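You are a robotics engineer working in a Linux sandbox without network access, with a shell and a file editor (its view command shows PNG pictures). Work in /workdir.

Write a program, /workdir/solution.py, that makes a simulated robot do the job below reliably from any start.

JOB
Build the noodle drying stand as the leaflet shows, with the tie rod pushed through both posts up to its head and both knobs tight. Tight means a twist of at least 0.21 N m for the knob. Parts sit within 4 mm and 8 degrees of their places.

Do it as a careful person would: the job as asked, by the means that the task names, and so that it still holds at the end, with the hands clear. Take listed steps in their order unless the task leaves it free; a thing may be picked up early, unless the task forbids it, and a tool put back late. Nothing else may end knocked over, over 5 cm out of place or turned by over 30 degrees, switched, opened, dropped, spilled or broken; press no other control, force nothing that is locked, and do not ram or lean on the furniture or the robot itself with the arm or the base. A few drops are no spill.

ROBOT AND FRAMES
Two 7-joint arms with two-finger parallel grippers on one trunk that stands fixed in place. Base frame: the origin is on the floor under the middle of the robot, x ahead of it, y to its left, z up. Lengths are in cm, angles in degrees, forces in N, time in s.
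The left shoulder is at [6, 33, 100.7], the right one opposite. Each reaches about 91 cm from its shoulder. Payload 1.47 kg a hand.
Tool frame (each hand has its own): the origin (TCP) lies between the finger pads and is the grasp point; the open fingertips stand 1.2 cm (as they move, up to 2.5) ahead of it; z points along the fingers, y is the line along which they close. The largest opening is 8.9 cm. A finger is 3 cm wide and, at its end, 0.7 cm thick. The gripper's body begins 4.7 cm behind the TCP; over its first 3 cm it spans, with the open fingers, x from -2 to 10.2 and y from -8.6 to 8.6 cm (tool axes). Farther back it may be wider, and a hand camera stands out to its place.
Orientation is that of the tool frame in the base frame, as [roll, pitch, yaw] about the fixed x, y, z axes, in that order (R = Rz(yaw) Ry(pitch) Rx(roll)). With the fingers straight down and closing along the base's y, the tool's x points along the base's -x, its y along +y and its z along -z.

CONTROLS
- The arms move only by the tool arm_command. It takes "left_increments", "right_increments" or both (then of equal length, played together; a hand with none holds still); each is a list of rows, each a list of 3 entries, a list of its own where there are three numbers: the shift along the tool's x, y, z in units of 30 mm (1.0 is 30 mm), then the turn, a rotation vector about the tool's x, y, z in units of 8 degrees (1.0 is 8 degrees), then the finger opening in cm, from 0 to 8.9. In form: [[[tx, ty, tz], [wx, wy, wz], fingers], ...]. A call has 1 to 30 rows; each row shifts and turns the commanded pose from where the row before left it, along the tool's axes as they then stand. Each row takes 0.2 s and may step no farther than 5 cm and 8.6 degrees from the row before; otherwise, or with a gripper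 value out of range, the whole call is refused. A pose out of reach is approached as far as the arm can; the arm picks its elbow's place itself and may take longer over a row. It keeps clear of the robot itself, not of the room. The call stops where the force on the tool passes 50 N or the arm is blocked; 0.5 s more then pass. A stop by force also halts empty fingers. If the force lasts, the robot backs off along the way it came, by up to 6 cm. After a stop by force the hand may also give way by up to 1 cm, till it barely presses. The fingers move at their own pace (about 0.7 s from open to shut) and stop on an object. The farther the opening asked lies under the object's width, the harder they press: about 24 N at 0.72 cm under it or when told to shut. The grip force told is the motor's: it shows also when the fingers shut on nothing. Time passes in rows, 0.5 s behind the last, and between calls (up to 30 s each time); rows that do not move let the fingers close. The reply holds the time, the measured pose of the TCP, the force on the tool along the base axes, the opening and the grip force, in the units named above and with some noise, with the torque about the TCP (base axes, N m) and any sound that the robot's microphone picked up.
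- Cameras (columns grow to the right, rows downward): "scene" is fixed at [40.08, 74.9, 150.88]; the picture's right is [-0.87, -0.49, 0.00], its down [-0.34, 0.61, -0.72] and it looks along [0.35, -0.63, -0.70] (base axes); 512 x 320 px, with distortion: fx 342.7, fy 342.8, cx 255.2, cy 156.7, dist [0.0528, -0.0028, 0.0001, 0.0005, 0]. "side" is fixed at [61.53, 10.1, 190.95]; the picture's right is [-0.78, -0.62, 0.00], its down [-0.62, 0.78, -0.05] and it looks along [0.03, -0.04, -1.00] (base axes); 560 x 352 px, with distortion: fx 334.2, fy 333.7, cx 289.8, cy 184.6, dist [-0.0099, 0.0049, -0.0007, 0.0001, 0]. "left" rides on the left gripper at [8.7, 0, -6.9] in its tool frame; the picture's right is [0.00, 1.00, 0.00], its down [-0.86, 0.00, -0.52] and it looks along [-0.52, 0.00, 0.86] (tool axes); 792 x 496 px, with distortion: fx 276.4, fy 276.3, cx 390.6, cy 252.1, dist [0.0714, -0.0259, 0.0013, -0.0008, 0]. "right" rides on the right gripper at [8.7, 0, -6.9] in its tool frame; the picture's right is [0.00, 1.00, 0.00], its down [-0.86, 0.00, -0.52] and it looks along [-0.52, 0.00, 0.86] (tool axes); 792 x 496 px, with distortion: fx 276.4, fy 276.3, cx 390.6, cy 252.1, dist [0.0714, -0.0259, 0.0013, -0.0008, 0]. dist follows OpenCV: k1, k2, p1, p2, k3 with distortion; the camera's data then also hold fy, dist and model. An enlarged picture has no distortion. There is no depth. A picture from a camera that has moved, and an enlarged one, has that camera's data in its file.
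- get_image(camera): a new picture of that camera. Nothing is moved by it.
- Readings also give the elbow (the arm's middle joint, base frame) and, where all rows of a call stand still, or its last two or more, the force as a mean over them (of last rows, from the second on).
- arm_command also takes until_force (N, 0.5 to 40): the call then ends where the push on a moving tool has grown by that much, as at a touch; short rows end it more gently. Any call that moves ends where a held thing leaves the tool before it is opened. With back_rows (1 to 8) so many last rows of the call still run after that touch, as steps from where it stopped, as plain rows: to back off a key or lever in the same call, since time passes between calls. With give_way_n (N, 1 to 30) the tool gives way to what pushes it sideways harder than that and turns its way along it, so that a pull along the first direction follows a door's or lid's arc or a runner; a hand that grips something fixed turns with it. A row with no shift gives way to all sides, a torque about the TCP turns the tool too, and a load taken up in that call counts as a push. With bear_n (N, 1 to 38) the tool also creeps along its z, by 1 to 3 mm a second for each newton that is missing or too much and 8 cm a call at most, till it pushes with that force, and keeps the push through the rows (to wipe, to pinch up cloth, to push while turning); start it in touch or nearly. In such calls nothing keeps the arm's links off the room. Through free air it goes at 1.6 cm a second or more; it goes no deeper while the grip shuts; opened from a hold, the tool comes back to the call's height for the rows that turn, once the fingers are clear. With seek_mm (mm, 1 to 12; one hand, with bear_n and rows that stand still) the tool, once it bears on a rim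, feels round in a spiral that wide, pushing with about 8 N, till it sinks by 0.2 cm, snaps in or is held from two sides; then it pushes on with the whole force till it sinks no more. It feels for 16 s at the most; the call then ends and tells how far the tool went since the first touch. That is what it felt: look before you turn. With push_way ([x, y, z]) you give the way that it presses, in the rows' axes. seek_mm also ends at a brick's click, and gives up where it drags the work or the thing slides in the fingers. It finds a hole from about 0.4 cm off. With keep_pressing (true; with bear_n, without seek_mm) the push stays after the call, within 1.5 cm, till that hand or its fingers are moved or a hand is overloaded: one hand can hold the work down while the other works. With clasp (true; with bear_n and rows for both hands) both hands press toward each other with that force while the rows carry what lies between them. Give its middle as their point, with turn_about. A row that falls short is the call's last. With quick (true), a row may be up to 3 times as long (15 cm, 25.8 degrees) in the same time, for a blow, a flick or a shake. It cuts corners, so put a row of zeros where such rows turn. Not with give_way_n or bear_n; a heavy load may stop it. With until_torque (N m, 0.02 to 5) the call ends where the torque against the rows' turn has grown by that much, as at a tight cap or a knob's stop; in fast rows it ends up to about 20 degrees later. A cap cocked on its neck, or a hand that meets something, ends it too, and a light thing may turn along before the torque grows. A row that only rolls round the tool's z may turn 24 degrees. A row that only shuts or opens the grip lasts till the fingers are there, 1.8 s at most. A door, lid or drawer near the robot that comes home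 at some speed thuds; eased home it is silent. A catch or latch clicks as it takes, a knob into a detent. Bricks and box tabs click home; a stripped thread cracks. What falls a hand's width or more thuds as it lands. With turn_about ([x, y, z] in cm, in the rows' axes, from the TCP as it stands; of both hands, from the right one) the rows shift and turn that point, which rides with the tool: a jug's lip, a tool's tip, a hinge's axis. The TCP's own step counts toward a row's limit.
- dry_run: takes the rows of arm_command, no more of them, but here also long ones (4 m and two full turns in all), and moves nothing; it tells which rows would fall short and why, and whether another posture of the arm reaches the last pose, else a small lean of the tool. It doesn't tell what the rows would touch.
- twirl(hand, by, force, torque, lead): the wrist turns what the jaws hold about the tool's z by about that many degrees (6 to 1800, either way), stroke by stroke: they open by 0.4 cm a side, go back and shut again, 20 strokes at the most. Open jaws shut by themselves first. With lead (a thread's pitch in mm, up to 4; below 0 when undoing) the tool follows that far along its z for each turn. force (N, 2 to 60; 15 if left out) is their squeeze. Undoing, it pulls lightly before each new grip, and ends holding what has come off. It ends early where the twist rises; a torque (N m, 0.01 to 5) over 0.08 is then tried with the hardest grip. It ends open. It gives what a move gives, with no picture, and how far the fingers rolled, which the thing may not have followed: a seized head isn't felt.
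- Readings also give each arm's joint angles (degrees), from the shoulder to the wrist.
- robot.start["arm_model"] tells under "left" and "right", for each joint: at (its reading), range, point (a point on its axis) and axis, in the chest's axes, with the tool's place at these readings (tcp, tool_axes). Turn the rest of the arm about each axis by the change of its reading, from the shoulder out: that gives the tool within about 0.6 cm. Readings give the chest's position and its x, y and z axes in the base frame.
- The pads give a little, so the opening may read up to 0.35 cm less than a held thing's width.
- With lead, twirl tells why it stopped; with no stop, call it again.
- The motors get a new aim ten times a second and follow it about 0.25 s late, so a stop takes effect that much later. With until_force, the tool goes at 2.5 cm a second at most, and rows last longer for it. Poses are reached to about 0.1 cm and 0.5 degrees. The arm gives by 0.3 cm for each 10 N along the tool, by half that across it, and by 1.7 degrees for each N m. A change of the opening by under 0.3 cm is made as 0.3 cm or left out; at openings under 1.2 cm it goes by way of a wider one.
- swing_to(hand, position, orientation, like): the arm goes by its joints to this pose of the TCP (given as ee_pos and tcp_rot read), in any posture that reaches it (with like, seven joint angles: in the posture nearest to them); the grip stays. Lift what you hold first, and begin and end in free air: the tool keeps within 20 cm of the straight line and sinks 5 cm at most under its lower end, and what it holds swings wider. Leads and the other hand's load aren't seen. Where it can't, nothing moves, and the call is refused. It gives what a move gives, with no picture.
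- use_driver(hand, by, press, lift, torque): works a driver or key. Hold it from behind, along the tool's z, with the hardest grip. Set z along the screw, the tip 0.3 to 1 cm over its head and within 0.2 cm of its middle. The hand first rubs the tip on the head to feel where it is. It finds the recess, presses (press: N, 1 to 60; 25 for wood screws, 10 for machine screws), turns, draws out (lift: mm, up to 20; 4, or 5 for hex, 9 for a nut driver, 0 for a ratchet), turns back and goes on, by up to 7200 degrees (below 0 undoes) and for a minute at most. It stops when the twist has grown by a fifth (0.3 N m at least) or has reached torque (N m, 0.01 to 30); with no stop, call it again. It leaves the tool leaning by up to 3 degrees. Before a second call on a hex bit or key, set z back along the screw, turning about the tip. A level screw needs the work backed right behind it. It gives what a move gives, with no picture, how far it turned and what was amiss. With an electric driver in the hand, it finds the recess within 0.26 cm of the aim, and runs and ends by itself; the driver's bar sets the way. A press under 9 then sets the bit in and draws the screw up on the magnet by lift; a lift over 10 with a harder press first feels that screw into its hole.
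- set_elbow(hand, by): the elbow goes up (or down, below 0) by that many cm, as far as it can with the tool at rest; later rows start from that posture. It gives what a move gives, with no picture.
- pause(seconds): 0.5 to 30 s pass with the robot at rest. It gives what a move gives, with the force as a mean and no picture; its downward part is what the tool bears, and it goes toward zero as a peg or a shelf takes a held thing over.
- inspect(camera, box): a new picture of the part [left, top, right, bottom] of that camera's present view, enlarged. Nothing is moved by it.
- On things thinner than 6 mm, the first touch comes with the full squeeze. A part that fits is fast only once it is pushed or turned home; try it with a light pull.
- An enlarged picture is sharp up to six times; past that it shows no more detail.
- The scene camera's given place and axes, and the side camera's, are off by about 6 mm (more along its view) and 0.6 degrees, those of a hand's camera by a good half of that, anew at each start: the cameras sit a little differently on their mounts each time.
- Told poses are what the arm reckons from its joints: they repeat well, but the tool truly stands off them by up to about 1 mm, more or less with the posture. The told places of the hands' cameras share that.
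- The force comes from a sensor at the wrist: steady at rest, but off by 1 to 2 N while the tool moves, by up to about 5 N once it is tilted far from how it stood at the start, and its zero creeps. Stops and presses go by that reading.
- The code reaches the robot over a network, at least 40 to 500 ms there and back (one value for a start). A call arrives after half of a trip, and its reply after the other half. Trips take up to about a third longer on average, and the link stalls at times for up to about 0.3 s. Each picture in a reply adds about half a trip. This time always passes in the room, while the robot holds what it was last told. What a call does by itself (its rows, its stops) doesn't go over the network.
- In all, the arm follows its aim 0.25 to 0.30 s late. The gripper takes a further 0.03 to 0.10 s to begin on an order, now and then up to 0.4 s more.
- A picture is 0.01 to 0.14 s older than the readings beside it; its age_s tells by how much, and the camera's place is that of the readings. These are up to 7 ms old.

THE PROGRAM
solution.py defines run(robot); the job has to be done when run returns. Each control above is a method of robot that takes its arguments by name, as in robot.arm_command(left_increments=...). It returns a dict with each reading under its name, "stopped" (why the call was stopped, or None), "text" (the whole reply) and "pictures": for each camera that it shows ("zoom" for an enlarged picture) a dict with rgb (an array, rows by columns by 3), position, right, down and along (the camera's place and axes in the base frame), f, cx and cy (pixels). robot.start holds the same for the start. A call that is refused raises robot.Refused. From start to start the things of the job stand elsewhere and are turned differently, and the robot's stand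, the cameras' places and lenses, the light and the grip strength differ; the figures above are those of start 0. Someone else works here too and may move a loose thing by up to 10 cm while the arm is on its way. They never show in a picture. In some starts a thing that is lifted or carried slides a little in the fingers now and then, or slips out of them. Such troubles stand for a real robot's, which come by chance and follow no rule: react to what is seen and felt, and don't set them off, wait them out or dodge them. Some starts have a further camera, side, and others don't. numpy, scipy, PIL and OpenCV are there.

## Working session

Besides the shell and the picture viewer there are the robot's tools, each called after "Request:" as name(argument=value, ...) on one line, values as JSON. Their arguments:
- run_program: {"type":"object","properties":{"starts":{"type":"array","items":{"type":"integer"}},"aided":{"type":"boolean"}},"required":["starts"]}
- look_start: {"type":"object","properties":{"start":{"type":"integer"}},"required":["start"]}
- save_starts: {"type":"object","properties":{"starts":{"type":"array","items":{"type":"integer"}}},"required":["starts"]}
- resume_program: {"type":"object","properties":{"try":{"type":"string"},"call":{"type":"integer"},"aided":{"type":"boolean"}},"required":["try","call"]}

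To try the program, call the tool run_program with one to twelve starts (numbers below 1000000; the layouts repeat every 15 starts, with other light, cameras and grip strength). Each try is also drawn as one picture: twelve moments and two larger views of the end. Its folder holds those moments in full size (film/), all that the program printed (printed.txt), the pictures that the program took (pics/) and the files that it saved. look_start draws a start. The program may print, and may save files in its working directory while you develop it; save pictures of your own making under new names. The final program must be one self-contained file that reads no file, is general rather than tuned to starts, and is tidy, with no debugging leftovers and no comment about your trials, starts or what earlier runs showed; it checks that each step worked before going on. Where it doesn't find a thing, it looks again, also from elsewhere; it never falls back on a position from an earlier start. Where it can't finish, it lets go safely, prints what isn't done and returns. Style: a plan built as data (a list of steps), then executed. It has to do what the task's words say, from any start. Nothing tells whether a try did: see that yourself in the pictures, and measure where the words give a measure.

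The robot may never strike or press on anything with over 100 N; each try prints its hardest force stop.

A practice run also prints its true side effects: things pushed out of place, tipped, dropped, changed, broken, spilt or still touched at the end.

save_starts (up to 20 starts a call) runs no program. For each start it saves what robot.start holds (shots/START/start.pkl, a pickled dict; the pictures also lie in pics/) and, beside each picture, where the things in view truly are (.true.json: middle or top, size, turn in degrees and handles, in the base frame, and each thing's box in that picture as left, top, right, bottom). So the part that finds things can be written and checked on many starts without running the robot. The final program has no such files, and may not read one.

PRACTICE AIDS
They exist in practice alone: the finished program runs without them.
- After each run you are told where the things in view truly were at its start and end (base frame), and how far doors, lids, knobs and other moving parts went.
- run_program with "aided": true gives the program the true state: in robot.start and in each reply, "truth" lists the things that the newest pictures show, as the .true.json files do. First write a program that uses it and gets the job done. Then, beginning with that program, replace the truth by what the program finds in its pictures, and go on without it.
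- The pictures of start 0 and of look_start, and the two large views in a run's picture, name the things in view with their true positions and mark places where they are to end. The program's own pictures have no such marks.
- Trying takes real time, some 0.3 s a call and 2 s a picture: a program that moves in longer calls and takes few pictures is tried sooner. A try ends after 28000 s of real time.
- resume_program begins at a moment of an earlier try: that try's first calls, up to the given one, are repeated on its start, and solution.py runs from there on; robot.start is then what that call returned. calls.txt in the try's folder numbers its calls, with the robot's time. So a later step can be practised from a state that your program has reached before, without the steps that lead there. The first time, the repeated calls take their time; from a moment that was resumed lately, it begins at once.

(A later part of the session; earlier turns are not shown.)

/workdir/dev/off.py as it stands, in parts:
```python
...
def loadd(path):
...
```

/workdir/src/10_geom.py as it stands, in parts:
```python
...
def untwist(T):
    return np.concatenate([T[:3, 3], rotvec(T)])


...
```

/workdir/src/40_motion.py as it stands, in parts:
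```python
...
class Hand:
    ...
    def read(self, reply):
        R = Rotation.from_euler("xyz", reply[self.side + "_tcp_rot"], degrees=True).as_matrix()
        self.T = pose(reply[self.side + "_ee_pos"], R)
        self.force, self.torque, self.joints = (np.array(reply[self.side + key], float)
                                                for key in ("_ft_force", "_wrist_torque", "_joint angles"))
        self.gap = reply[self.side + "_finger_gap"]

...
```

```bash
cd /workdir && cat src/55_handling.py src/60_steps.py src/90_plan.py
```

```text
# ---------------------------------------------------------------- handling parts

def pinch(point, yaw, lean, gap, floor):
    """The tool's pose with the lowest corner of its fingertips over the point, at the height floor."""
    R = facing(yaw, lean)
    corner = R @ [-np.clip(lean / 10, -1.5, 1.5), 0, fingertip(gap)]
    drop = fingertip(gap) * np.cos(np.radians(lean)) + 1.5 * abs(np.sin(np.radians(lean)))
    return pose([point[0] - corner[0], point[1] - corner[1], floor + drop], R)


def turns(axis, step):
    return [pose(R=rot(axis, angle)) for angle in range(0, 360, step)]


class Transfer:
    """How a part is to be handled: by which hand, with the tool at which pose in the part's frame,
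    and to which pose on the board."""

    def __init__(self, hand, part, grasp, seat, width, play):
        self.hand, self.part, self.grasp, self.seat, self.width, self.play = hand, part, grasp, seat, width, play


class Job(Workplace):
    """Picks parts up, brings them to their places and lets them go."""

    def choose(self, name, key):
        parts = [part for part in self.loose if part.name == name]
        if not parts:
            raise Trouble(f"no loose {name} is in sight")
        return min(parts, key=key)

    def plan(self, hands, part, grasps, seats, prefer, width, play):
        """The first grasp that is clear both where the part lies and at one of its seats.

        grasps are tool poses; seats are poses of the part on the board that are all alike;
        prefer is the tool's best orientation there. The fingers open by play on each side.
        """
        for hand, T in itertools.product(hands, grasps):
            if self.free_way(hand, [shifted(T, 4 * Z), T], 0.1, gap=width + 2 * play, ignore=[part], other_at=[home(self.other(hand))]):
                grasp = inv(part.T) @ T
                for seat in sorted(seats, key=lambda seat: apart(self.board.T @ seat @ grasp, prefer)):
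                    there = self.board.T @ seat @ grasp
                    if hand.reaches(shifted(there, 4 * Z)) and self.free(hand, there, 0.1, width + 2 * play, [part], other_at=[home(self.other(hand))]):
                        return Transfer(hand, part, grasp, seat, width, play)
        raise Trouble(f"no grasp of the {part.name} is clear")

    def post_watcher(self, transfer, point, azimuth, elevation):
        """Sets the free hand where it sees that point on the board and is not in the other's way."""
        there = self.board.T @ transfer.seat @ transfer.grasp
        busy = [transfer.part.T @ transfer.grasp, there, shifted(there, 7 * Z)]
        self.watch(self.other(transfer.hand), apply(self.board.T, point), azimuth, elevation, busy)

    def pick(self, transfer):
        """Takes up a loose part, which is measured on the way in: from beside it and from above."""
        hand, part = transfer.hand, transfer.part
        hand.opening = transfer.width + 2 * transfer.play
        slides = [pose(d * unit(part.T[:3, :3] @ np.ptp(part.shape.bounds, axis=0) ** 4)) for d in (-1, 1)]
        goal = part.T @ transfer.grasp
        lookouts = [shifted(goal, 8 * Z - back * X + aside * hand.sign * goal[:3, 1] * np.sign(goal[1, 1]))
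                    for back in (0, 3, 6, 9) for aside in (8, -8)]
        self.travel(hand, next((T for T in lookouts if self.free(hand, T, 1.0)), lookouts[-1]))
        views = [self.rig.look(hand)]
        self.measure(part, views, KINDS[part.name].doubt, slides)
        self.move(hand, shifted(part.T @ transfer.grasp, 4 * Z))
        self.measure(part, views + [self.rig.look(hand)], KINDS[part.name].doubt, slides)
        self.close_on(transfer, Z)
        hand.go(shifted(hand.T, 4 * Z), step=2)

    def close_on(self, transfer, way_out):
        """Brings the open fingers round the part, against that direction, and shuts them."""
        hand, part, goal = transfer.hand, transfer.part, transfer.part.T @ transfer.grasp
        hand.go(shifted(goal, 2.5 * way_out))
        if hand.feel(goal, 5, 0.5) and (hand.T - goal)[:3, 3] @ way_out > 0.25:
            raise Trouble(f"the fingers met something on their way to the {part.name}")
        hand.grip(0)
        if abs(hand.gap - transfer.width) > 0.4:
            raise Trouble(f"the fingers did not close on the {part.name}")
        self.loose = [other for other in self.loose if other is not part]
        self.built = {key: other for key, other in self.built.items() if other is not part}
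        part.T, part.hand, part.gap, hand.load = inv(hand.T) @ part.T, hand, hand.gap, part

    def hold_board(self):
        """The left hand's fingertips press the board down at its far left corner."""
        hand, corner = self.left, apply(self.board.T, [4.8, 13.5, 0])
        T = pinch(corner, -75, 50, 0, corner[2])
        hand.grip(0)
        self.travel(hand, shifted(T, 2 * Z))
        if not hand.feel(shifted(T, -0.5 * Z), 3):
            raise Trouble("the fingers missed the board")
        hand.play([[[0, 0, 0], [0, 0, 0], 0]] * 3, bear_n=20, keep_pressing=True, push_way=(-hand.T[2, :3]).tolist())

    def release_board(self):
        self.left.go(shifted(self.left.T, 3 * Z))

    def measure_load(self, hand, views, droop=0.7):
        """Measures how the held part sits in the fingers; it may have slid or turned between the pads."""
        pads = pose(1.5 * Z)
        slips = [pads @ twist([x, 0, z, 0, turn, 0]) @ inv(pads) for size in (1, -1, 2, -2)
                 for x, z, turn in size * np.diag([0.6, 0.6, 4])]
        self.measure(hand.load, views, lambda T: doubt([0.5, 0.1, 0.5], [droop, 3, droop], inv(T) @ pads), slips)

    def look(self, hand, posts=()):
        """Pictures from the working hand and the other, with the board and these posts measured anew in them."""
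        views = [self.rig.look(h) for h in (hand, self.other(hand))]
        self.follow_stand(views)
        for post in posts:
            self.measure(post, views, lambda T: doubt([0.06, 0.06, 0.03], [0.5, 0.5, 0.2]))
            note("post on board", untwist(inv(self.board.T) @ post.T))
        return views

    def aim(self, hand, target, posts=(), **options):
        """Brings the held part to the pose target(), by what the cameras show of it and of the stand."""
        for _ in range(3):
            hand.go(target() @ inv(hand.load.T))
            self.measure_load(hand, self.look(hand, posts), **options)
            error = untwist(inv(target()) @ hand.T @ hand.load.T)
            note("aim error", error)
            if np.linalg.norm(error[:3]) < 0.4 and np.linalg.norm(error[3:]) < 2:
                break
        hand.settle(target() @ inv(hand.load.T))

    def let_go(self, transfer, key):
        """Opens the fingers; the part now counts as built."""
        hand, part = transfer.hand, transfer.part
        part.T, part.hand, hand.load = hand.T @ part.T, None, None
        self.built[key] = part
        hand.grip(transfer.width + 2 * transfer.play)

    def off_seat(self, transfer):
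        """The part's shift and turn from its seat."""
        T = transfer.hand.T @ transfer.part.T if transfer.part.hand else transfer.part.T
        return untwist(inv(self.board.T @ transfer.seat) @ T)


def note(*things):
    pass


# ---------------------------------------------------------------- the leaflet's steps

def ahead(direction):
    """The heading of a line, taken the way that leads away from the robot."""
    return heading(direction if direction[0] > 0 else -direction)


def set_pan(job):
    """The pan is taken by one end wall and set between the cleats."""
    pan = job.choose("pan", lambda part: 0)
    hand = job.left if pan.T[1, 3] > 0 else job.right
    yaw = ahead(pan.T[:3, 0])
    wall = pan.T[:3, 3] + rot(Z, yaw) @ [-1.5, hand.sign * (PAN_Y - PAN_WALL), 0]
    grasps = [pinch(wall, yaw, lean, 0.2, pan.T[2, 3] + 0.6) for lean in (40, 45, 50, 30)]
    transfer = job.plan([hand], pan, grasps, turns(Z, 180), facing(0, 40), 0.25, 0.6)
    job.post_watcher(transfer, [0, -hand.sign * 8, 2], -hand.sign * 150, 70)
    job.pick(transfer)

    def above(height):
        return job.board.T @ transfer.seat @ pose(height * Z)

    job.move(hand, above(3) @ inv(pan.T))
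    job.aim(hand, lambda: above(1.4), droop=2)
    hand.feel(above(-0.4) @ inv(pan.T), 4)
    note("pan seated", job.off_seat(transfer))
    job.let_go(transfer, "pan")
    hand.go(shifted(hand.T, 4 * Z), step=2)
    job.measure(pan, job.look(hand), lambda T: doubt(0.3, 2))
    note("pan lies", job.off_seat(transfer))
    job.withdraw()


def stand_post(job, end):
    """A post is taken near its middle, turned upright and put into its socket."""
    post = job.choose("post", lambda part: -part.T[1, 3])
    grasps = [pinch(point, heading(post.T[:3, 2]) + back, lean, 2.2, point[2] - POST_HALF + 0.3)
              for back in (0, 180) for point in apply(post.T, np.outer((12.5, 15, 10), Z)) for lean in (0, 10, -15, 20)]
    seats = [pose([0, end * SOCKET_Y, -SOCKET_DEPTH]) @ turn for turn in turns(Z, 180)]
    transfer = job.plan([job.right, job.left], post, grasps, seats, facing(0, 90), 2 * POST_HALF, 0.55)
    hand = transfer.hand
    job.post_watcher(transfer, [0, end * SOCKET_Y, 3], -hand.sign * (100 if end != hand.sign else 130), 35)
    job.pick(transfer)

    def above(height):
        return job.board.T @ transfer.seat @ pose((SOCKET_DEPTH + height) * Z)

    job.move(hand, above(3) @ inv(post.T))
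    job.aim(hand, lambda: above(0.8))
    hand.feel(above(-SOCKET_DEPTH - 0.5) @ inv(post.T), 8)
    note("post seated", job.off_seat(transfer))
    job.let_go(transfer, ("post", end))
    hand.go(shifted(hand.T, -6 * hand.T[:3, 2]), step=2)
    job.measure(post, job.look(hand), lambda T: doubt(0.2, 2))
    note("post stands", job.off_seat(transfer))
    job.withdraw()


def hole_in(post, face):
    """The middle of the cross hole on the post's left (1) or right (-1) face."""
    return apply(post.T, [0, face * np.sign(post.T[1, 1]) * POST_HALF, HOLE_Z])


def tie_rod_at(job, like, depth):
    """The tie rod's pose, rolled like the given one, with its tip that deep behind the right post's outer face."""
    start = hole_in(job.built["post", -1], -1)
    way = unit(hole_in(job.built["post", 1], -1) - start)
    return pose(start + (depth - TIE_LONG) * way, turn_onto(like[:3, 2], way) @ like[:3, :3])


def enter_tie_rod(job):
    """The tie rod is taken at its middle and pushed through the right post as far as the fingers can go."""
    tie, near = job.choose("tie rod", lambda part: 0), job.built["post", -1]
    grasps = [pinch(point, heading(tie.T[:3, 2]), lean, 1.2, max(point[2] - 0.75, job.table + 0.2))
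              for point in apply(tie.T, np.outer((12.5, 11), Z)) for lean in (50, 45, 35)]
    height = HOLE_Z - SOCKET_DEPTH
    seats = [pose([0, -SOCKET_Y - POST_HALF - 15.5, height], rot(X, -90)) @ turn for turn in turns(Z, 10)]
    transfer = job.plan([job.right], tie, grasps, seats, rot(Y, -15) @ facing(90, 50), 2 * TIE_RADIUS, 0.6)
    hand = transfer.hand
    job.post_watcher(transfer, [0, -SOCKET_Y - 3, height], 170, 20)
    job.pick(transfer)

    def entered(depth):
        return tie_rod_at(job, job.board.T @ transfer.seat, depth)

    job.move(hand, entered(-3) @ inv(tie.T))
    job.aim(hand, lambda: entered(-0.8), [near])
    job.hold_board()
    for depth in (0.5, 1, 2, 3, 5, 8, 13.5):
        hand.feel(entered(depth) @ inv(tie.T), 15, 0.3)
        note("tie", depth, untwist(inv(entered(0)) @ hand.T @ tie.T))
    job.let_go(transfer, "tie rod")
    hand.go(shifted(hand.T, 4 * Z - 2 * Y), step=2)


def thread_tie_rod(job):
    """The tie rod is taken anew between the posts, close to its tip, and led into the left post."""
    hand, tie, far = job.right, job.built["tie rod"], job.built["post", 1]
    way, point = tie.T[:3, 2], apply(tie.T, (TIE_LONG - 6.3) * Z)
    T = about(point, rot(way, -58)) @ pinch(point, heading(way), 12, 1.2, point[2] - 1.2)
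    transfer = Transfer(hand, tie, inv(tie.T) @ T, None, 2 * TIE_RADIUS, 0.8)
    hand.opening = transfer.width + 2 * transfer.play
    back = unit(-T[:3, 2] + way * (way @ T[:3, 2]))
    job.travel(hand, shifted(T, 6 * back))
    job.measure(tie, job.look(hand), lambda T: doubt([0.1, 0.1, 0.5], 1.5, pose(17 * Z)))
    note("tie", untwist(inv(tie_rod_at(job, tie.T, 0)) @ tie.T))
    job.close_on(transfer, back)
    like, span = hand.T @ tie.T, 2 * SOCKET_Y

    def entered(depth):
        return tie_rod_at(job, like, depth)

    hand.feel(entered(span - 2) @ inv(tie.T), 15, 0.5)
    job.aim(hand, lambda: entered(span - 0.7), [far])
    for depth in (0.5, 1, 2, 2.8, 3.6):
        hand.feel(entered(span + depth) @ inv(tie.T), 15, 0.2)
        note("tie", depth, untwist(inv(entered(span)) @ hand.T @ tie.T))
    job.let_go(transfer, "tie rod")
    hand.go(shifted(hand.T, 6 * back), step=2)
    job.release_board()
    job.measure(tie, job.look(hand), lambda T: doubt([0.1, 0.1, 0.5], 0.5, pose(17 * Z)))
    note("tie", untwist(inv(tie_rod_at(job, tie.T, TIE_LONG)) @ tie.T))
    job.withdraw()

# ---------------------------------------------------------------- the plan

PLAN = [("look over the table", Job.survey),
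        ("flour pan", set_pan),
        ("left post", stand_post, 1),
        ("right post", stand_post, -1),
        ("tie rod, through the right post", enter_tie_rod),
        ("tie rod, through the left post", thread_tie_rod)]


def run(robot):
    job = Job(robot)
    for name, step, *arguments in PLAN:
        step(job, *arguments)
```

```bash
cd /workdir && cat dev/devrun.py dev/hooks.py dev/off.py dev/ed.py; ls runs/013_start3 runs/013_start3/*/ start0/pics pics; cat runs/013_start3/log.txt | tail -80
```

```text
def note(*things):
    txt=[]; part=views=scene=None
    for t in things:
        if isinstance(t,Part): part=t; txt.append(t.name)
        elif isinstance(t,list) and t and isinstance(t[0],View): views=t
        elif isinstance(t,list) and t and isinstance(t[0],Part): scene=t
        elif isinstance(t,float): txt.append('%.2f'%t)
        else: txt.append(str(t))
    if part is not None and TRUTH[0] and views:
        T=part.pose_in(views[-1]); mid={'post':[0,0,11.2],'tie rod':[0,0,13.6],'bar':[0,0,1],'knob':[0,0,1.1],'pan':[0,0,1.1],'board':[0,0,-1.1]}.get(part.name,[0,0,0])
        c=apply(T,mid); tt=min(TRUTH[0],key=lambda t:np.linalg.norm(np.array(t['centre'])-c))
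        txt.append(f"| est-true {c-tt['centre']} {tt['name']} yaw {tt['yaw']} tilt {tt['tilt']}")
    log('*',*txt)
    if views and part is not None:
        pickle.dump(dict(views=[dict(pic=v.pic,side=v.side,mount=vars(v.mount),tools=v.tools,gaps=v.gaps,T=v.T) for v in views],scene=[(p.name,p.T,p.hand.side if p.hand else None) for p in scene],part=scene.index(part) if part in scene else None,truth=TRUTH[0]),open(f'dbg_{NCALL[0]:03d}_{part.name.replace(" ","")}.pkl','wb'))
    if views and part is not None and SNAPS:
        Image.fromarray(np.vstack([draw(v,[part]+scene[:1],scene) for v in views[-2:]])).save(f'dbg_{NCALL[0]:03d}_{part.name.replace(" ","")}.jpg',quality=85)
def save_state(job,i):
    parts=job.scene; idx={id(p):k for k,p in enumerate(parts)}
    st=dict(table=job.table,parts=[(p.name,p.T,p.hand.side if p.hand else None) for p in parts],built={k:idx[id(p)] for k,p in job.built.items()},loose=[idx[id(p)] for p in job.loose],
            hands={h.side:(h.mount.T,h.mount.margin,h.opening,h.mount.cast) for h in job.rig.hands},ncall=NCALL[0],next=i+1,arm_model=job.rig.robot.start['arm_model'],chest=job.rig.robot.start['chest position'])
    pickle.dump(st,open(f'state_{i+1:02d}.pkl','wb'))
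def load_state(robot,path):
    st=pickle.load(open(path,'rb')); robot.start.setdefault('arm_model',st['arm_model']); robot.start.setdefault('chest position',st['chest'])
    job=Job(robot); H={h.side:h for h in job.rig.hands}; parts=[]
    for n,T,h in st['parts']:
        p=Part(n,KINDS[n].shape,T); parts.append(p)
        if h: p.hand=H[h]; H[h].load=p; p.gap=H[h].gap
    job.table=st['table']; job.board=parts[0]; job.built={k:parts[i] for k,i in st['built'].items()}; job.loose=[parts[i] for i in st['loose']]
    for s,(T,m,o,c) in st['hands'].items(): H[s].mount.cast=c; H[s].mount.T=T; H[s].mount.margin=m; H[s].opening=o
    NCALL[0]=st['ncall']
    return job,st['next']
def run(robot):
    job,first=(Job(robot),0) if not RESUME else load_state(robot,RESUME)
    for i,(name,step,*arguments) in enumerate(PLAN):
        if i<first or i>=STOP: continue
        log('=====',i,name,'from call',NCALL[0]); print('step',i,name,'from call',NCALL[0])
        try: step(job,*arguments)
        except Exception:
            print(traceback.format_exc()[-700:]); log(traceback.format_exc()); return
        save_state(job,i)
    print('end at call',NCALL[0])

# ================================================================ development hooks
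import pickle, os, time, traceback
from PIL import Image
np.set_printoptions(precision=2, suppress=True, linewidth=200)
NCALL=[0]; NOW=[0]; TRUTH=[None]; VERBOSE=[1]
LOG=open('log.txt','w',buffering=1)
def log(*a): print(*a,file=LOG)
_call=Rig.call
def _c(self,name,**a):
    r=_call(self,name,**a); NCALL[0]+=1
    if 't' in r: NOW[0]=r['t']
    if r.get('truth'): TRUTH[0]=r['truth']
    if name not in ('get_image','inspect','dry_run'):
        side=a.get('hand') or ('left' if 'left_increments' in a else 'right' if 'right_increments' in a else None)
        extra=[l for l in r['text'].split('\n') if not l.startswith(('t:','left_','right_','chest')) and 'joints allow' not in l]
        for h in self.hands:
            if side in (None,h.side) and (VERBOSE[0] or extra):
                log(f'  #{NCALL[0]} {NOW[0]:.0f}s {name[:5]} {h.side[0]}',h.T[:3,3],'f',h.force,'tq',h.torque,'gap',h.gap,'q',h.joints.round().astype(int),len(a.get(h.side+'_increments',[])) or '',{k:v for k,v in a.items() if 'incre' not in k and k not in('hand','position','orientation','like')} or '',[e[:150] for e in extra] or '')
    return r
Rig.call=_c
_vi=View.__init__
def _v(self,picture,mount,tools,gaps):
    _vi(self,picture,mount,tools,gaps); self.pic=dict(picture); self.gaps=gaps
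    self.side=min(tools,key=lambda s:np.linalg.norm(apply(tools[s],EYE)-self.told[:3,3])) if tools else None
View.__init__=_v
def draw(view,parts,scene,scale=2,reach=2):
    im=cv2.resize(view.rgb.astype(np.uint8),None,fx=scale,fy=scale,interpolation=cv2.INTER_CUBIC)
    for p in parts:
        e=Edges(view,p,scene,reach)
        if not len(e.P): continue
        uv=view.project(apply(p.pose_in(view),e.P)); h=e.hits()
        for (u,v),ok in zip(uv,h):
            cv2.circle(im,(int(((u+.5)*scale-.5)*16),int(((v+.5)*scale-.5)*16)),14,(0,255,0) if ok else (255,0,255),-1,cv2.LINE_AA,4)
    return im
def snap(name,view,parts,scene):
    Image.fromarray(draw(view,parts,scene)).save(f'dbg_{NCALL[0]:03d}_{name}.jpg',quality=88)
import sys, json, glob, os
from PIL import Image
for f in sorted(glob.glob('/workdir/src/[1-3]*.py')): exec(open(f).read())
np.set_printoptions(precision=3, suppress=True, linewidth=170)
TOLD={'left':pose([8.605,0.14,-6.883],np.c_[[0,1,0],[-0.856,0,-0.517],[-0.517,0,0.856]]),'right':pose([8.648,-0.052,-7.008],np.c_[[0,1,0],[-0.856,0,-0.517],[-0.517,0,0.856]])}
def loadv(path,side,mount,gap=8.9):
    c=json.load(open(path[:-4]+'.json')); c['rgb']=np.array(Image.open(path).convert('RGB'))
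    v=View(c,mount,{}, {side:gap}); v.tools={side:v.told@inv(TOLD[side])}; v.path=path
    return v
def draw(view,parts,scene,scale=2,reach=2,crop=None):
    im=cv2.resize(view.rgb.astype(np.uint8),None,fx=scale,fy=scale,interpolation=cv2.INTER_CUBIC)
    for p in parts:
        e=Edges(view,p,scene,reach)
        if not len(e.P): continue
        uv=view.project(apply(p.pose_in(view),e.P)); h=e.hits()
        for (u,v),ok in zip(uv,h):
            cv2.circle(im,(int(((u+.5)*scale-.5)*16),int(((v+.5)*scale-.5)*16)),16,(0,255,0) if ok else (255,0,255),-1,cv2.LINE_AA,4)
    if crop: im=im[crop[1]*scale:crop[3]*scale,crop[0]*scale:crop[2]*scale]
    return im
def lying(c,yaw,back):
    R=rot(Z,yaw)@rot(Y,90); return pose(np.array(c)-back*R[:,2],R)
def from_truth(t):
    c=np.array(t['centre'],float); n=t['name']; y=t['yaw']+90
    if n=='base board': return Part(n,BOARD,pose([c[0],c[1],76.84],rot(Z,y)))
    if n=='flour pan': return Part(n,PAN,pose([c[0],c[1],74],rot(Z,y)))
    if n=='post': return Part(n,POST,lying(c,y,11.2))
    if n=='notched bar': return Part(n,BAR,pose([c[0],c[1],74],rot(Z,y)))
    if n=='tie rod': return Part(n,TIE,lying(c,y,13.6))
    if n=='drying rod': return Part(n,ROD,lying(c,y,0))
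    if n=='knob': return Part(n,KNOB,pose([c[0],c[1],74]))
def truth_scene(s):
    th={}
    for f in glob.glob(f'/workdir/shots/{s%15}/pics/*.true.json'):
        for t in json.load(open(f))['things']: th[(t['name'],tuple(t['centre']))]=t
    return [p for p in (from_truth(t) for k,t in sorted(th.items())) if p]
def flat_spread(p,s=1,a=3):
    if p.shape in (POST,): return [0,s,s,a,0,0]
    if p.shape in (TIE,ROD): return [0.1,s,s,a,0.5,0]
    if p.shape is KNOB: return [s,s,0,0,0,0]
    return [s,s,0,0,0,a]
DOWN=np.diag([-1.,1,-1])
import pickle,time
class _H:
    def __init__(s,side): s.side=side
def loadd(path):
    d=pickle.load(open(path,'rb')); V=[]
    for v in d['views']:
        m=Mount(); vars(m).update(v['mount']); w=View(v['pic'],m,v['tools'],v['gaps']); w.T=v['T']; w.side=v['side']; V.append(w)
    S=[]
    for n,T,h in d['scene']:
        p=Part(n,KINDS[n].shape,T); p.hand=_H(h) if h else None; S.append(p)
    return V,S,(S[d['part']] if d['part'] is not None else None),d['truth']
def sub(path,a,b,n=1):
    path='/workdir/'+path; s=open(path).read(); assert a in s,(path,a); open(path,'w').write(s.replace(a,b) if n==0 else s.replace(a,b,n))
pics:
a.png
all_scene.png
b.png
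leaf.png
t.png

runs/013_start3:
calls.txt
dbg_112_tierod.jpg
dbg_112_tierod.pkl
dbg_114_tierod.jpg
dbg_114_tierod.pkl
dbg_122_post.jpg
dbg_122_post.pkl
dbg_122_tierod.jpg
dbg_122_tierod.pkl
dbg_125_post.jpg
dbg_125_post.pkl
dbg_125_tierod.jpg
dbg_125_tierod.pkl
dbg_148_tierod.jpg
dbg_148_tierod.pkl
film
film.png
log.txt
pics
printed.txt
solution.py
state_05.pkl

runs/013_start3/film/:
00_0s.png
01_23s.png
02_35s.png
03_62s.png
04_79s.png
05_96s.png
06_108s.png
07_132s.png
08_160s.png
09_190s.png
10_217s.png
11_253s.png

runs/013_start3/pics/:
138_right.json
138_right.png
140_right.json
140_right.png
148_right.json
148_right.png
149_left.json
149_left.png
151_right.json
151_right.png
152_left.json
152_left.png
177_right.json
177_right.png
178_left.json
178_left.png

start0/pics:
000_left.json
000_left.png
000_right.json
000_right.png
000_scene.json
000_scene.png
000_side.json
000_side.png
===== 4 tie rod, through the right post from call 107
  #108 186s swing l [ 57.05 -12.66 108.15] f [-3.   2.4  2.5] tq [-0.01  0.23 -0.28] gap 1.48 q [ 85  39 -32  87  97 -37 -60]   
  #109 188s arm_c l [ 57.12 -12.61  85.4 ] f [-3.1  2.2  3.4] tq [ 0.03  0.34 -0.23] gap 1.48 q [ 83  64 -30  96  70 -42 -11] 6  
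  #110 190s swing r [ 69.05 -53.11 108.11] f [ 0.  -0.2 -0.3] tq [ 0.   -0.02  0.02] gap 3.32 q [ 19  10 -38 110  44  16 -44]   
  #111 193s arm_c r [ 69.   -53.08  86.01] f [-0.1 -0.5 -0.7] tq [ 0.03 -0.06  0.06] gap 2.4 q [   5   32  -22  106  120   13 -115] 6  
* measure tie rod 0.89 139 [ 0.02 -0.17  0.   -0.3   0.12 -0.  ] | est-true [0.09 0.01 0.11] tie rod yaw -99.0 tilt 90
  #113 194s arm_c r [ 70.26 -45.28  81.87] f [ 0.1 -0.3 -0.2] tq [0.02 0.   0.04] gap 2.4 q [  17   38  -27  104  140   11 -126] 3  
* measure tie rod 0.75 258 [-0.1  -0.05  0.1  -0.15  0.37 -0.  ] | est-true [ 0.19 -0.02  0.12] tie rod yaw -99.0 tilt 90
  #115 196s arm_c r [ 70.37 -45.36  80.46] f [ 0.  -0.3 -0.5] tq [ 0.02 -0.04  0.04] gap 2.4 q [  18   40  -28  103  141   13 -126] 1  
  #116 198s arm_c r [ 70.34 -45.3   77.91] f [ 0.3 -0.6 -0.3] tq [0.04 0.   0.07] gap 2.4 q [  18   44  -28  103  146   15 -129] 6 {'until_force': 5} 
  #117 199s arm_c r [ 70.32 -45.33  77.88] f [-0.1 -0.5 -0.3] tq [ 0.02 -0.01  0.04] gap 1.21 q [  17   43  -28  102  145   14 -128] 1  
  #118 200s arm_c r [ 70.33 -45.37  81.94] f [-0.2 -0.4 -1.4] tq [ 0.02 -0.05  0.04] gap 1.21 q [  16   38  -26  103  138   11 -124] 3  
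  #119 204s arm_c r [ 71.78 -33.99  86.39] f [ 0.6  0.2 -0.3] tq [-0.09  0.09  0.07] gap 1.21 q [  -6   53  -18   67   63   85 -136] 13  
  #120 205s arm_c r [ 71.66 -31.78  86.35] f [ 0.6  0.5 -0.3] tq [-0.09  0.1   0.07] gap 1.21 q [  -4   51  -17   70   63   83 -135] 1  
* board 0.84 431 [ 0.05  0.03  0.02 -0.   -0.   -0.05]
* measure post 0.78 202 [ 0.08  0.02  0.   -0.06 -0.48 -0.02] | est-true [0.03 0.11 0.06] post yaw -88.0 tilt 0
* post on board [  0.09 -13.05  -1.94  -0.06  -0.48  -0.95]
* measure tie rod 0.86 245 [ 0.35  0.03 -0.04  0.4  -1.07 -0.04] | est-true [0.07 0.11 0.06] tie rod yaw 2.0 tilt 91
* aim error [ 0.41  0.1  -0.07  0.41 -1.23 -0.01]
  #123 207s arm_c r [ 71.72 -31.68  86.52] f [ 0.2 -0.2 -1. ] tq [0.   0.05 0.01] gap 1.21 q [  -4   50  -17   71   63   82 -135] 1  
* board 0.85 434 [-0.01 -0.    0.   -0.   -0.    0.03]
* measure post 0.85 214 [ 0.05 -0.01 -0.   -0.01 -0.25 -0.03] | est-true [0.03 0.11 0.06] post yaw -88.0 tilt 0
* post on board [  0.14 -13.06  -1.94  -0.07  -0.73  -0.97]
* measure tie rod 0.84 238 [ 0.01 -0.03 -0.08 -0.14  0.12  0.  ] | est-true [0.04 0.08 0.04] tie rod yaw 2.0 tilt 90
* aim error [-0.01 -0.01 -0.1   0.21  0.25  0.07]
  #126 209s arm_c r [ 71.61 -31.55  86.52] f [ 0.2 -0.3 -1.1] tq [0.02 0.05 0.03] gap 1.21 q [  -4   50  -17   70   63   83 -135] 1  
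  #127 210s arm_c r [ 71.58 -31.59  86.56] f [ 0.2 -0.3 -0.8] tq [-0.01  0.04  0.03] gap 1.21 q [  -3   50  -17   71   63   82 -135] 1  
  #128 211s arm_c r [ 71.69 -31.65  86.5 ] f [ 0.1 -0.3 -1. ] tq [0.   0.03 0.02] gap 1.21 q [  -4   50  -17   71   63   82 -135] 1  
  #129 212s arm_c l [ 57.1  -12.59  85.35] f [-3.5  2.6  2.8] tq [-0.02  0.27 -0.29] gap 0.0 q [ 83  64 -30  96  70 -42 -11] 1  
  #130 214s arm_c l [ 57.07 -12.65 108.16] f [-2.9  2.8  3. ] tq [-0.02  0.31 -0.33] gap 0.0 q [ 85  39 -32  87  97 -37 -60] 6  
  #131 217s swing l [ 74.63  15.46 108.14] f [-1.5 -0.7  0.3] tq [ 0.1  -0.14  0.21] gap 0.0 q [-33  49  63  67   2  60 -67]   
  #132 221s arm_c l [74.62 15.41 81.51] f [-1.8 -0.2  0.2] tq [ 0.07 -0.19  0.22] gap 0.0 q [-33  67  55  82   0  36 -83] 12  
  #133 224s arm_c l [74.6  15.25 79.59] f [-2.2 -0.3  0.8] tq [ 0.07 -0.2   0.26] gap 0.0 q [-32  70  55  82   0  35 -84] 10 {'until_force': 3} ["stopped in row 10 (left hand): the force on the tool changed by as much as was asked; the commanded pose now lies on the row's line, as far along as t"]
  #134 225s arm_c l [74.61 15.26 79.57] f [-9.3  2.  18.1] tq [-0.03 -0.02  0.21] gap 0.0 q [-33  70  55  81   0  35 -85] 3 {'bear_n': 20, 'keep_pressing': True, 'push_way': [-0.7693995550468951, -0.005574230034768701, 0.6387434951944005]} 
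  #135 227s arm_c r [ 71.66 -30.34  86.53] f [ 0.6 -0.7 -0.7] tq [-0.01  0.09  0.09] gap 1.21 q [  -3   50  -17   71   62   82 -134] 5 {'until_force': 15} 
* tie 0.50 [ 0.02 -0.12  0.45 -0.36  0.05  0.08]
  #136 228s arm_c r [ 71.52 -29.9   86.44] f [ 0.7 -2.5 -1. ] tq [-0.07  0.03 -0.05] gap 1.21 q [  -2   49  -17   73   63   80 -134] 2 {'until_force': 15} 
* tie 1 [0.04 0.15 0.89 0.31 0.26 0.07]
  #137 230s arm_c r [ 71.6  -28.96  86.55] f [ 0.8 -3.8 -1.1] tq [-0.12  0.05 -0.01] gap 1.21 q [  -1   49  -16   73   63   80 -134] 4 {'until_force': 15} 
* tie 2 [ 0.   -0.05  1.84  0.03  0.    0.04]
  #138 231s arm_c r [ 71.54 -27.85  86.6 ] f [ 0.4 -4.  -1.1] tq [-0.16  0.05  0.02] gap 1.21 q [   0   48  -16   74   63   79 -134] 4 {'until_force': 15} 
* tie 3 [-0.05 -0.05  2.95  0.   -0.02 -0.03]
  #139 233s arm_c r [ 71.38 -25.73  86.57] f [ 1.2 -4.1 -0.9] tq [-0.09  0.05 -0.03] gap 1.21 q [   1   47  -15   77   64   77 -134] 7 {'until_force': 15} 
* tie 5 [-0.04  0.04  5.07  0.1   0.   -0.03]
  #140 236s arm_c r [ 71.26 -22.85  86.57] f [ 0.7 -4.1 -1.2] tq [-0.13  0.05 -0.01] gap 1.21 q [   4   46  -14   79   64   74 -133] 10 {'until_force': 15} 
* tie 8 [-0.04  0.04  7.95  0.1   0.   -0.03]
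  #141 241s arm_c r [ 71.01 -17.34  86.51] f [ 0.6 -4.2 -1. ] tq [-0.11  0.05  0.03] gap 1.21 q [   9   44  -14   81   66   70 -131] 19 {'until_force': 15} 
* tie 13.50 [ 0.01  0.05 13.47  0.   -0.02 -0.03]
  #142 243s arm_c r [ 70.96 -17.32  86.55] f [0.4 0.  0. ] tq [-0.02  0.06  0.04] gap 2.4 q [  10   44  -14   81   66   70 -131] 1  
  #143 244s arm_c r [ 71.02 -19.05  90.54] f [ 0.6 -0.3  0.1] tq [0.   0.08 0.07] gap 2.4 q [   8   42  -15   80   64   74 -128] 3  
===== 5 tie rod, through the left post from call 143
  #144 246s arm_c r [ 71.04 -19.06 108.12] f [0.1 0.  0.3] tq [-0.05  0.03  0.02] gap 2.81 q [   5   35  -14   64   58   87 -110] 5  
  #145 249s swing r [ 64.46  -5.74 108.06] f [ 0.2 -0.4 -0.3] tq [0.03 0.   0.05] gap 2.81 q [ 79   9 -61 120 -42  -4 -33]   
  #146 252s arm_c r [64.47 -5.7  88.55] f [ 0.1 -0.5 -0.3] tq [ 0.03 -0.01  0.06] gap 2.81 q [ 75  49 -62 125 -26 -37 -21] 5  
* board 0.85 342 [-0.01 -0.05 -0.03  0.   -0.    0.02]
* measure tie rod 0.46 70 [ 1.03  0.99  0.    3.22 -3.4  -0.  ] | est-true [-0.26  0.93  0.24] tie rod yaw 0.0 tilt 97
Traceback (most recent call last):
  File "solution.py", line 1181, in run
    try: step(job,*arguments)
         ~~~~^^^^^^^^^^^^^^^^
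  File "solution.py", line 1071, in thread_tie_rod
    job.measure(tie, job.look(hand), lambda T: doubt([0.1, 0.1, 0.5], 1.5, pose(17 * Z)))
    ~~~~~~~~~~~^^^^^^^^^^^^^^^^^^^^^^^^^^^^^^^^^^^^^^^^^^^^^^^^^^^^^^^^^^^^^^^^^^^^^^^^^^
  File "solution.py", line 827, in measure
    raise Trouble(f"the {part.name} is not seen where it should be")
<run_path>.Trouble: the tie rod is not seen where it should be
```

View /workdir/runs/013_start3/dbg_148_tierod.jpg

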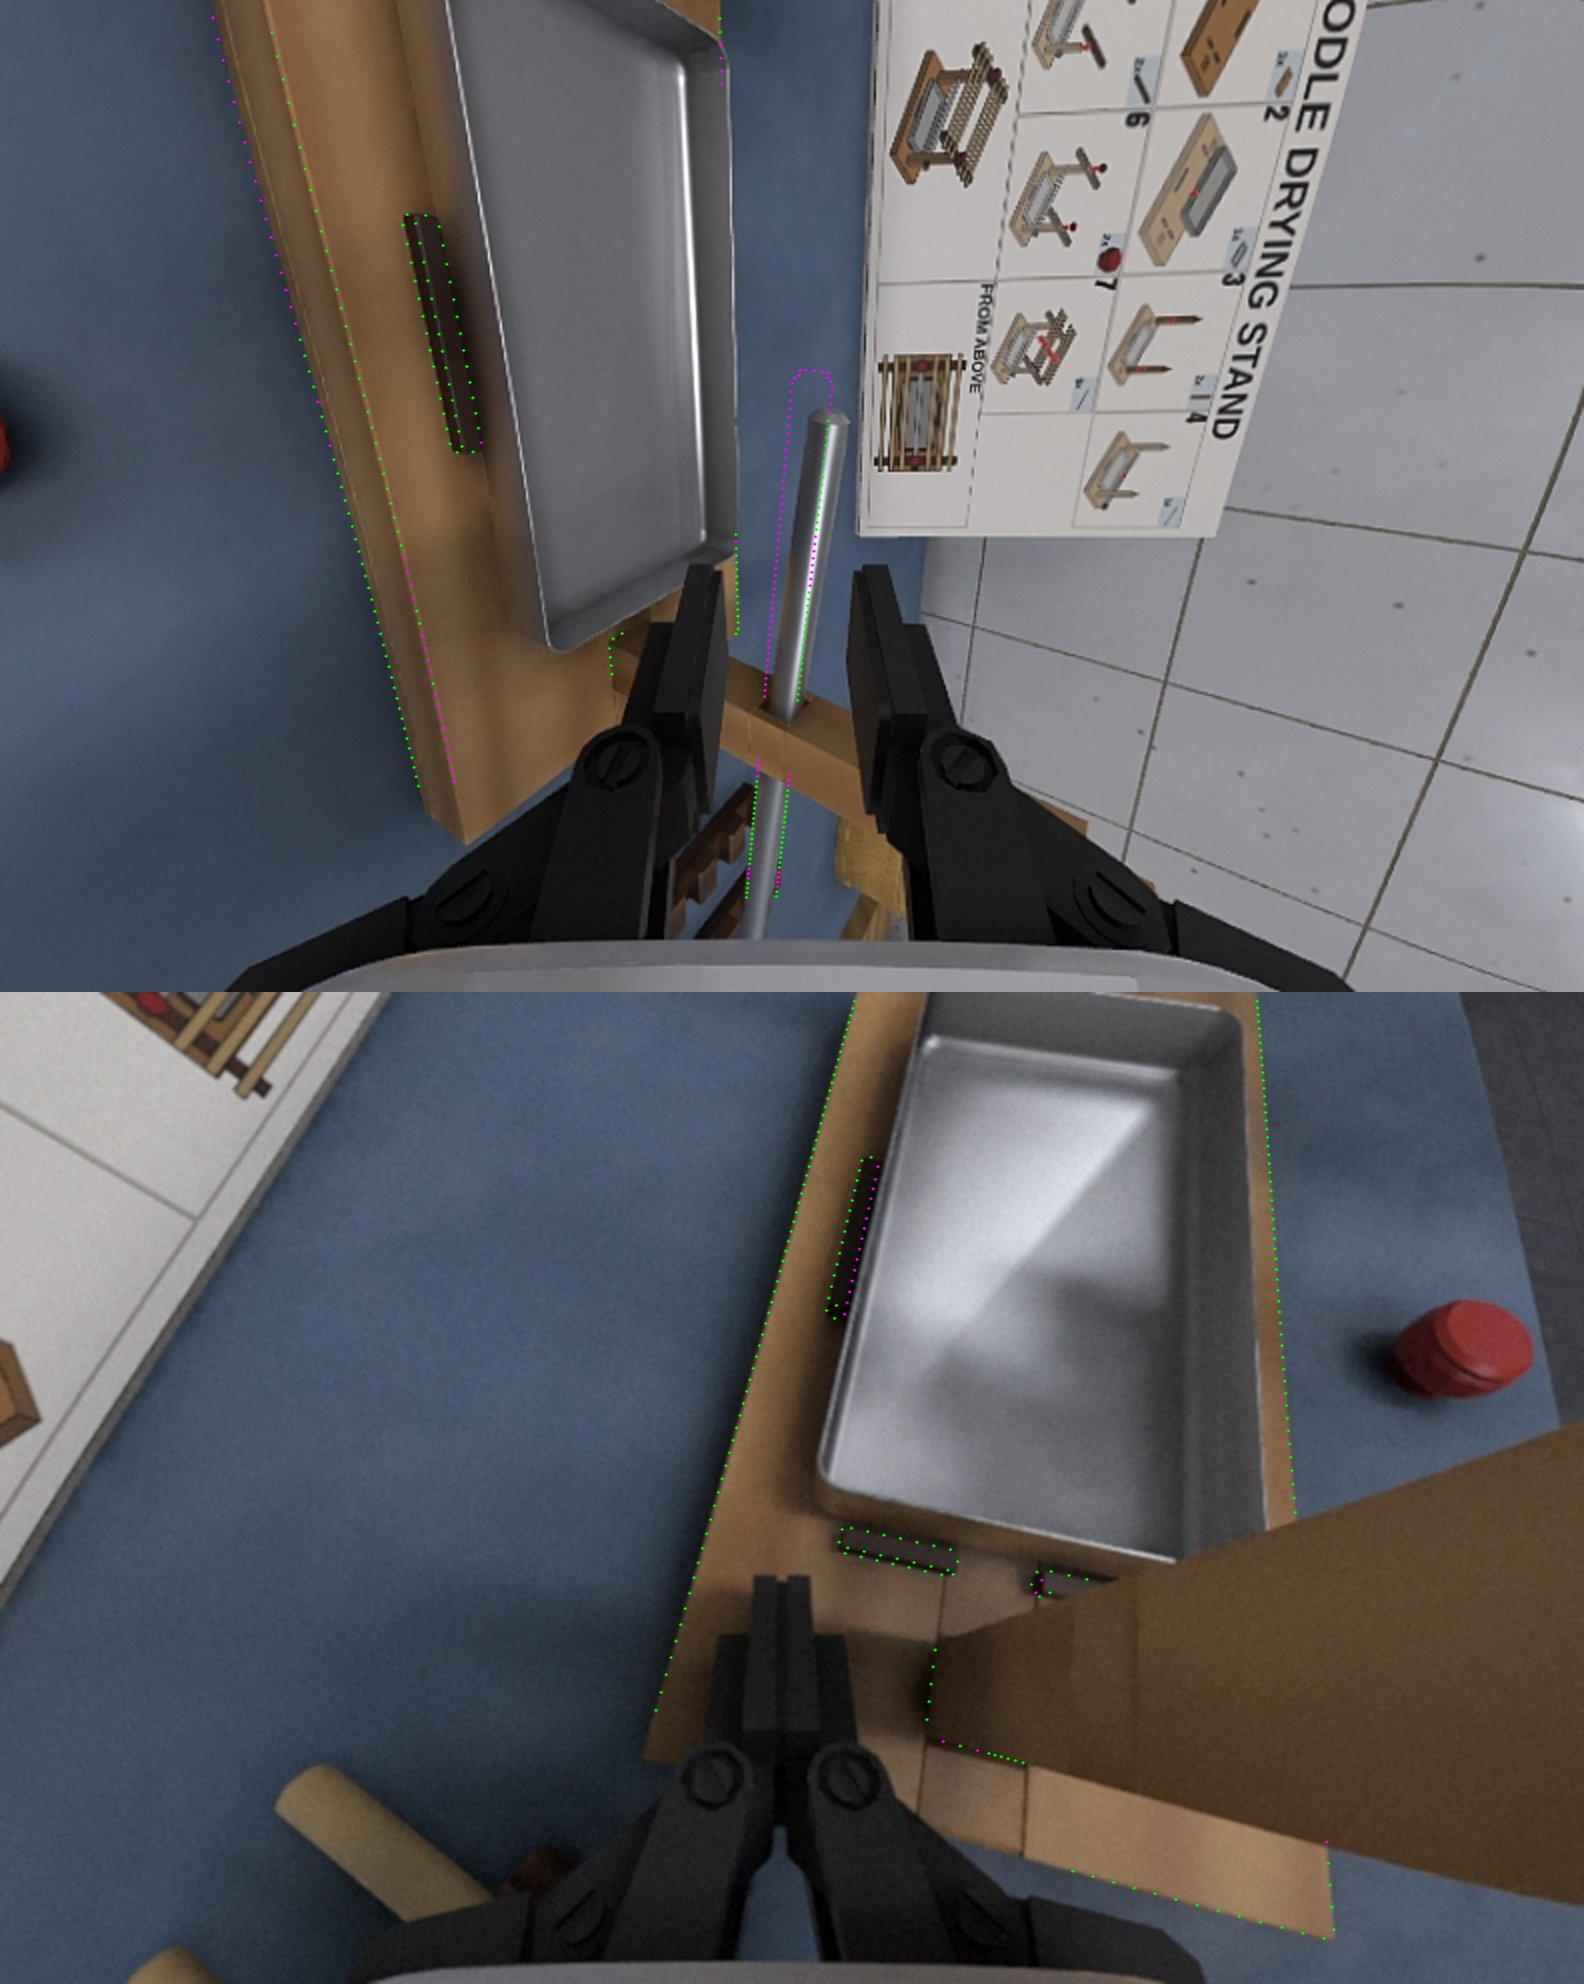

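View /workdir/start0/pics/000_scene.png

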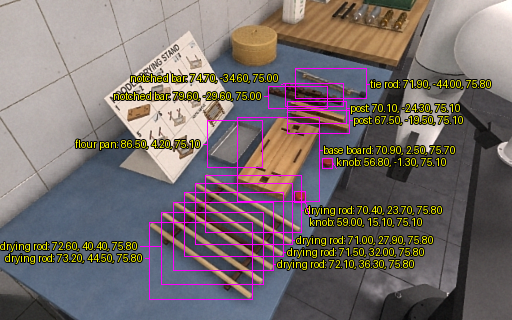

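```bash
cd /workdir && cat runs/013_start3/printed.txt; python3 - <<'E'
import sys; sys.path.insert(0,'dev')
exec(open('dev/off.py').read())
for f in ('dbg_125_tierod','dbg_148_tierod'):
    V,S,p,tr=loadd(f'runs/013_start3/{f}.pkl')
    for t in tr: print(f,t['name'],t['centre'],t['yaw'],t['tilt'],t.get('size'))
    for q in S[:5]: print(q.name,untwist(q.T))
E
```

```text
step 4 tie rod, through the right post from call 107
step 5 tie rod, through the left post from call 143
Traceback (most recent call last):
  File "solution.py", line 1181, in run
    try: step(job,*arguments)
         ~~~~^^^^^^^^^^^^^^^^
  File "solution.py", line 1071, in thread_tie_rod
    job.measure(tie, job.look(hand), lambda T: doubt([0.1, 0.1, 0.5], 1.5, pose(17 * Z)))
    ~~~~~~~~~~~^^^^^^^^^^^^^^^^^^^^^^^^^^^^^^^^^^^^^^^^^^^^^^^^^^^^^^^^^^^^^^^^^^^^^^^^^^
  File "solution.py", line 827, in measure
    raise Trouble(f"the {part.name} is not seen where it should be")
<run_path>.Trouble: the tie rod is not seen where it should be

dbg_125_tierod base board [70.7, 0.8, 75.7] -88.0 0 [32.0, 15.0, 3.5]
dbg_125_tierod post [70.1, 13.8, 86.1] -88.0 0 [2.2, 2.2, 22.4]
dbg_125_tierod notched bar [72.2, -31.3, 75.0] -89.0 0 [2.4, 22.8, 2.0]
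dbg_125_tierod post [71.2, -12.3, 86.1] -88.0 0 [2.2, 2.2, 22.4]
dbg_125_tierod notched bar [74.6, -39.1, 75.0] -91.0 0 [2.4, 22.8, 2.0]
dbg_125_tierod tie rod [72.0, -29.8, 84.4] 2.0 90 [2.2, 2.2, 31.2]
dbg_125_tierod drying rod [76.0, 44.5, 75.8] -107.0 90 [1.2, 1.2, 32.0]
dbg_125_tierod drying rod [74.8, 40.5, 75.8] -107.0 90 [1.2, 1.2, 32.0]
dbg_125_tierod drying rod [73.6, 36.5, 75.8] -107.0 90 [1.2, 1.2, 32.0]
dbg_125_tierod drying rod [72.4, 32.4, 75.8] -107.0 90 [1.2, 1.2, 32.0]
dbg_125_tierod drying rod [71.2, 28.4, 75.8] -107.0 90 [1.2, 1.2, 32.0]
dbg_125_tierod drying rod [69.9, 24.3, 75.8] -107.0 90 [1.2, 1.2, 32.0]
dbg_125_tierod flour pan [70.6, 0.6, 78.0] -88.0 0 [19.0, 10.0, 2.2]
dbg_125_tierod knob [58.6, 10.7, 75.1] -98.0 0 [3.0, 3.0, 2.2]
dbg_125_tierod knob [56.5, -1.0, 75.1] -82.0 0 [3.0, 3.0, 2.2]
dbg_125_tierod rod prop [72.8, -45.8, 74.9] -99.0 0 [3.6, 21.2, 1.8]
board [70.657  0.84  76.908 -0.    -0.     2.518]
pan [70.584  0.741 76.929 -0.107 -0.038  2.222]
post [70.131 13.808 74.914  0.106  0.118  1.956]
post [ 71.371 -12.202  74.964  -0.057  -0.732   1.544]
bar [ 74.579 -39.011  74.145  -0.      0.     -1.092]
dbg_148_tierod base board [70.7, 0.8, 75.7] -88.0 0 [32.0, 15.0, 3.5]
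dbg_148_tierod post [70.1, 13.8, 86.1] -88.0 0 [2.2, 2.2, 22.4]
dbg_148_tierod notched bar [72.2, -31.3, 75.0] -89.0 0 [2.4, 22.8, 2.0]
dbg_148_tierod post [71.3, -12.8, 86.1] -88.0 3 [2.2, 2.2, 22.4]
dbg_148_tierod notched bar [74.6, -39.1, 75.0] -91.0 0 [2.4, 22.8, 2.0]
dbg_148_tierod tie rod [71.4, -16.4, 83.9] 0.0 97 [2.2, 2.2, 31.2]
dbg_148_tierod drying rod [76.0, 44.5, 75.8] -107.0 90 [1.2, 1.2, 32.0]
dbg_148_tierod drying rod [74.8, 40.5, 75.8] -107.0 90 [1.2, 1.2, 32.0]
dbg_148_tierod drying rod [73.6, 36.5, 75.8] -107.0 90 [1.2, 1.2, 32.0]
dbg_148_tierod drying rod [72.4, 32.4, 75.8] -107.0 90 [1.2, 1.2, 32.0]
dbg_148_tierod drying rod [71.2, 28.4, 75.8] -107.0 90 [1.2, 1.2, 32.0]
dbg_148_tierod drying rod [69.9, 24.3, 75.8] -107.0 90 [1.2, 1.2, 32.0]
dbg_148_tierod flour pan [70.6, 0.6, 78.0] -88.0 0 [19.0, 10.0, 2.2]
dbg_148_tierod knob [58.6, 10.7, 75.1] -98.0 0 [3.0, 3.0, 2.2]
dbg_148_tierod knob [56.5, -1.0, 75.1] -82.0 0 [3.0, 3.0, 2.2]
dbg_148_tierod rod holder [73.0, 34.4, 74.9] -107.0 0 [24.0, 21.2, 1.8]
board [70.647  0.789 76.874 -0.    -0.     2.542]
pan [70.574  0.69  76.895 -0.107 -0.038  2.246]
post [70.116 13.756 74.88   0.106  0.118  1.98 ]
post [ 71.367 -12.253  74.93   -0.057  -0.732   1.568]
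tie rod [ 71.102 -29.042  83.241 -70.583  59.442  63.33 ]
```

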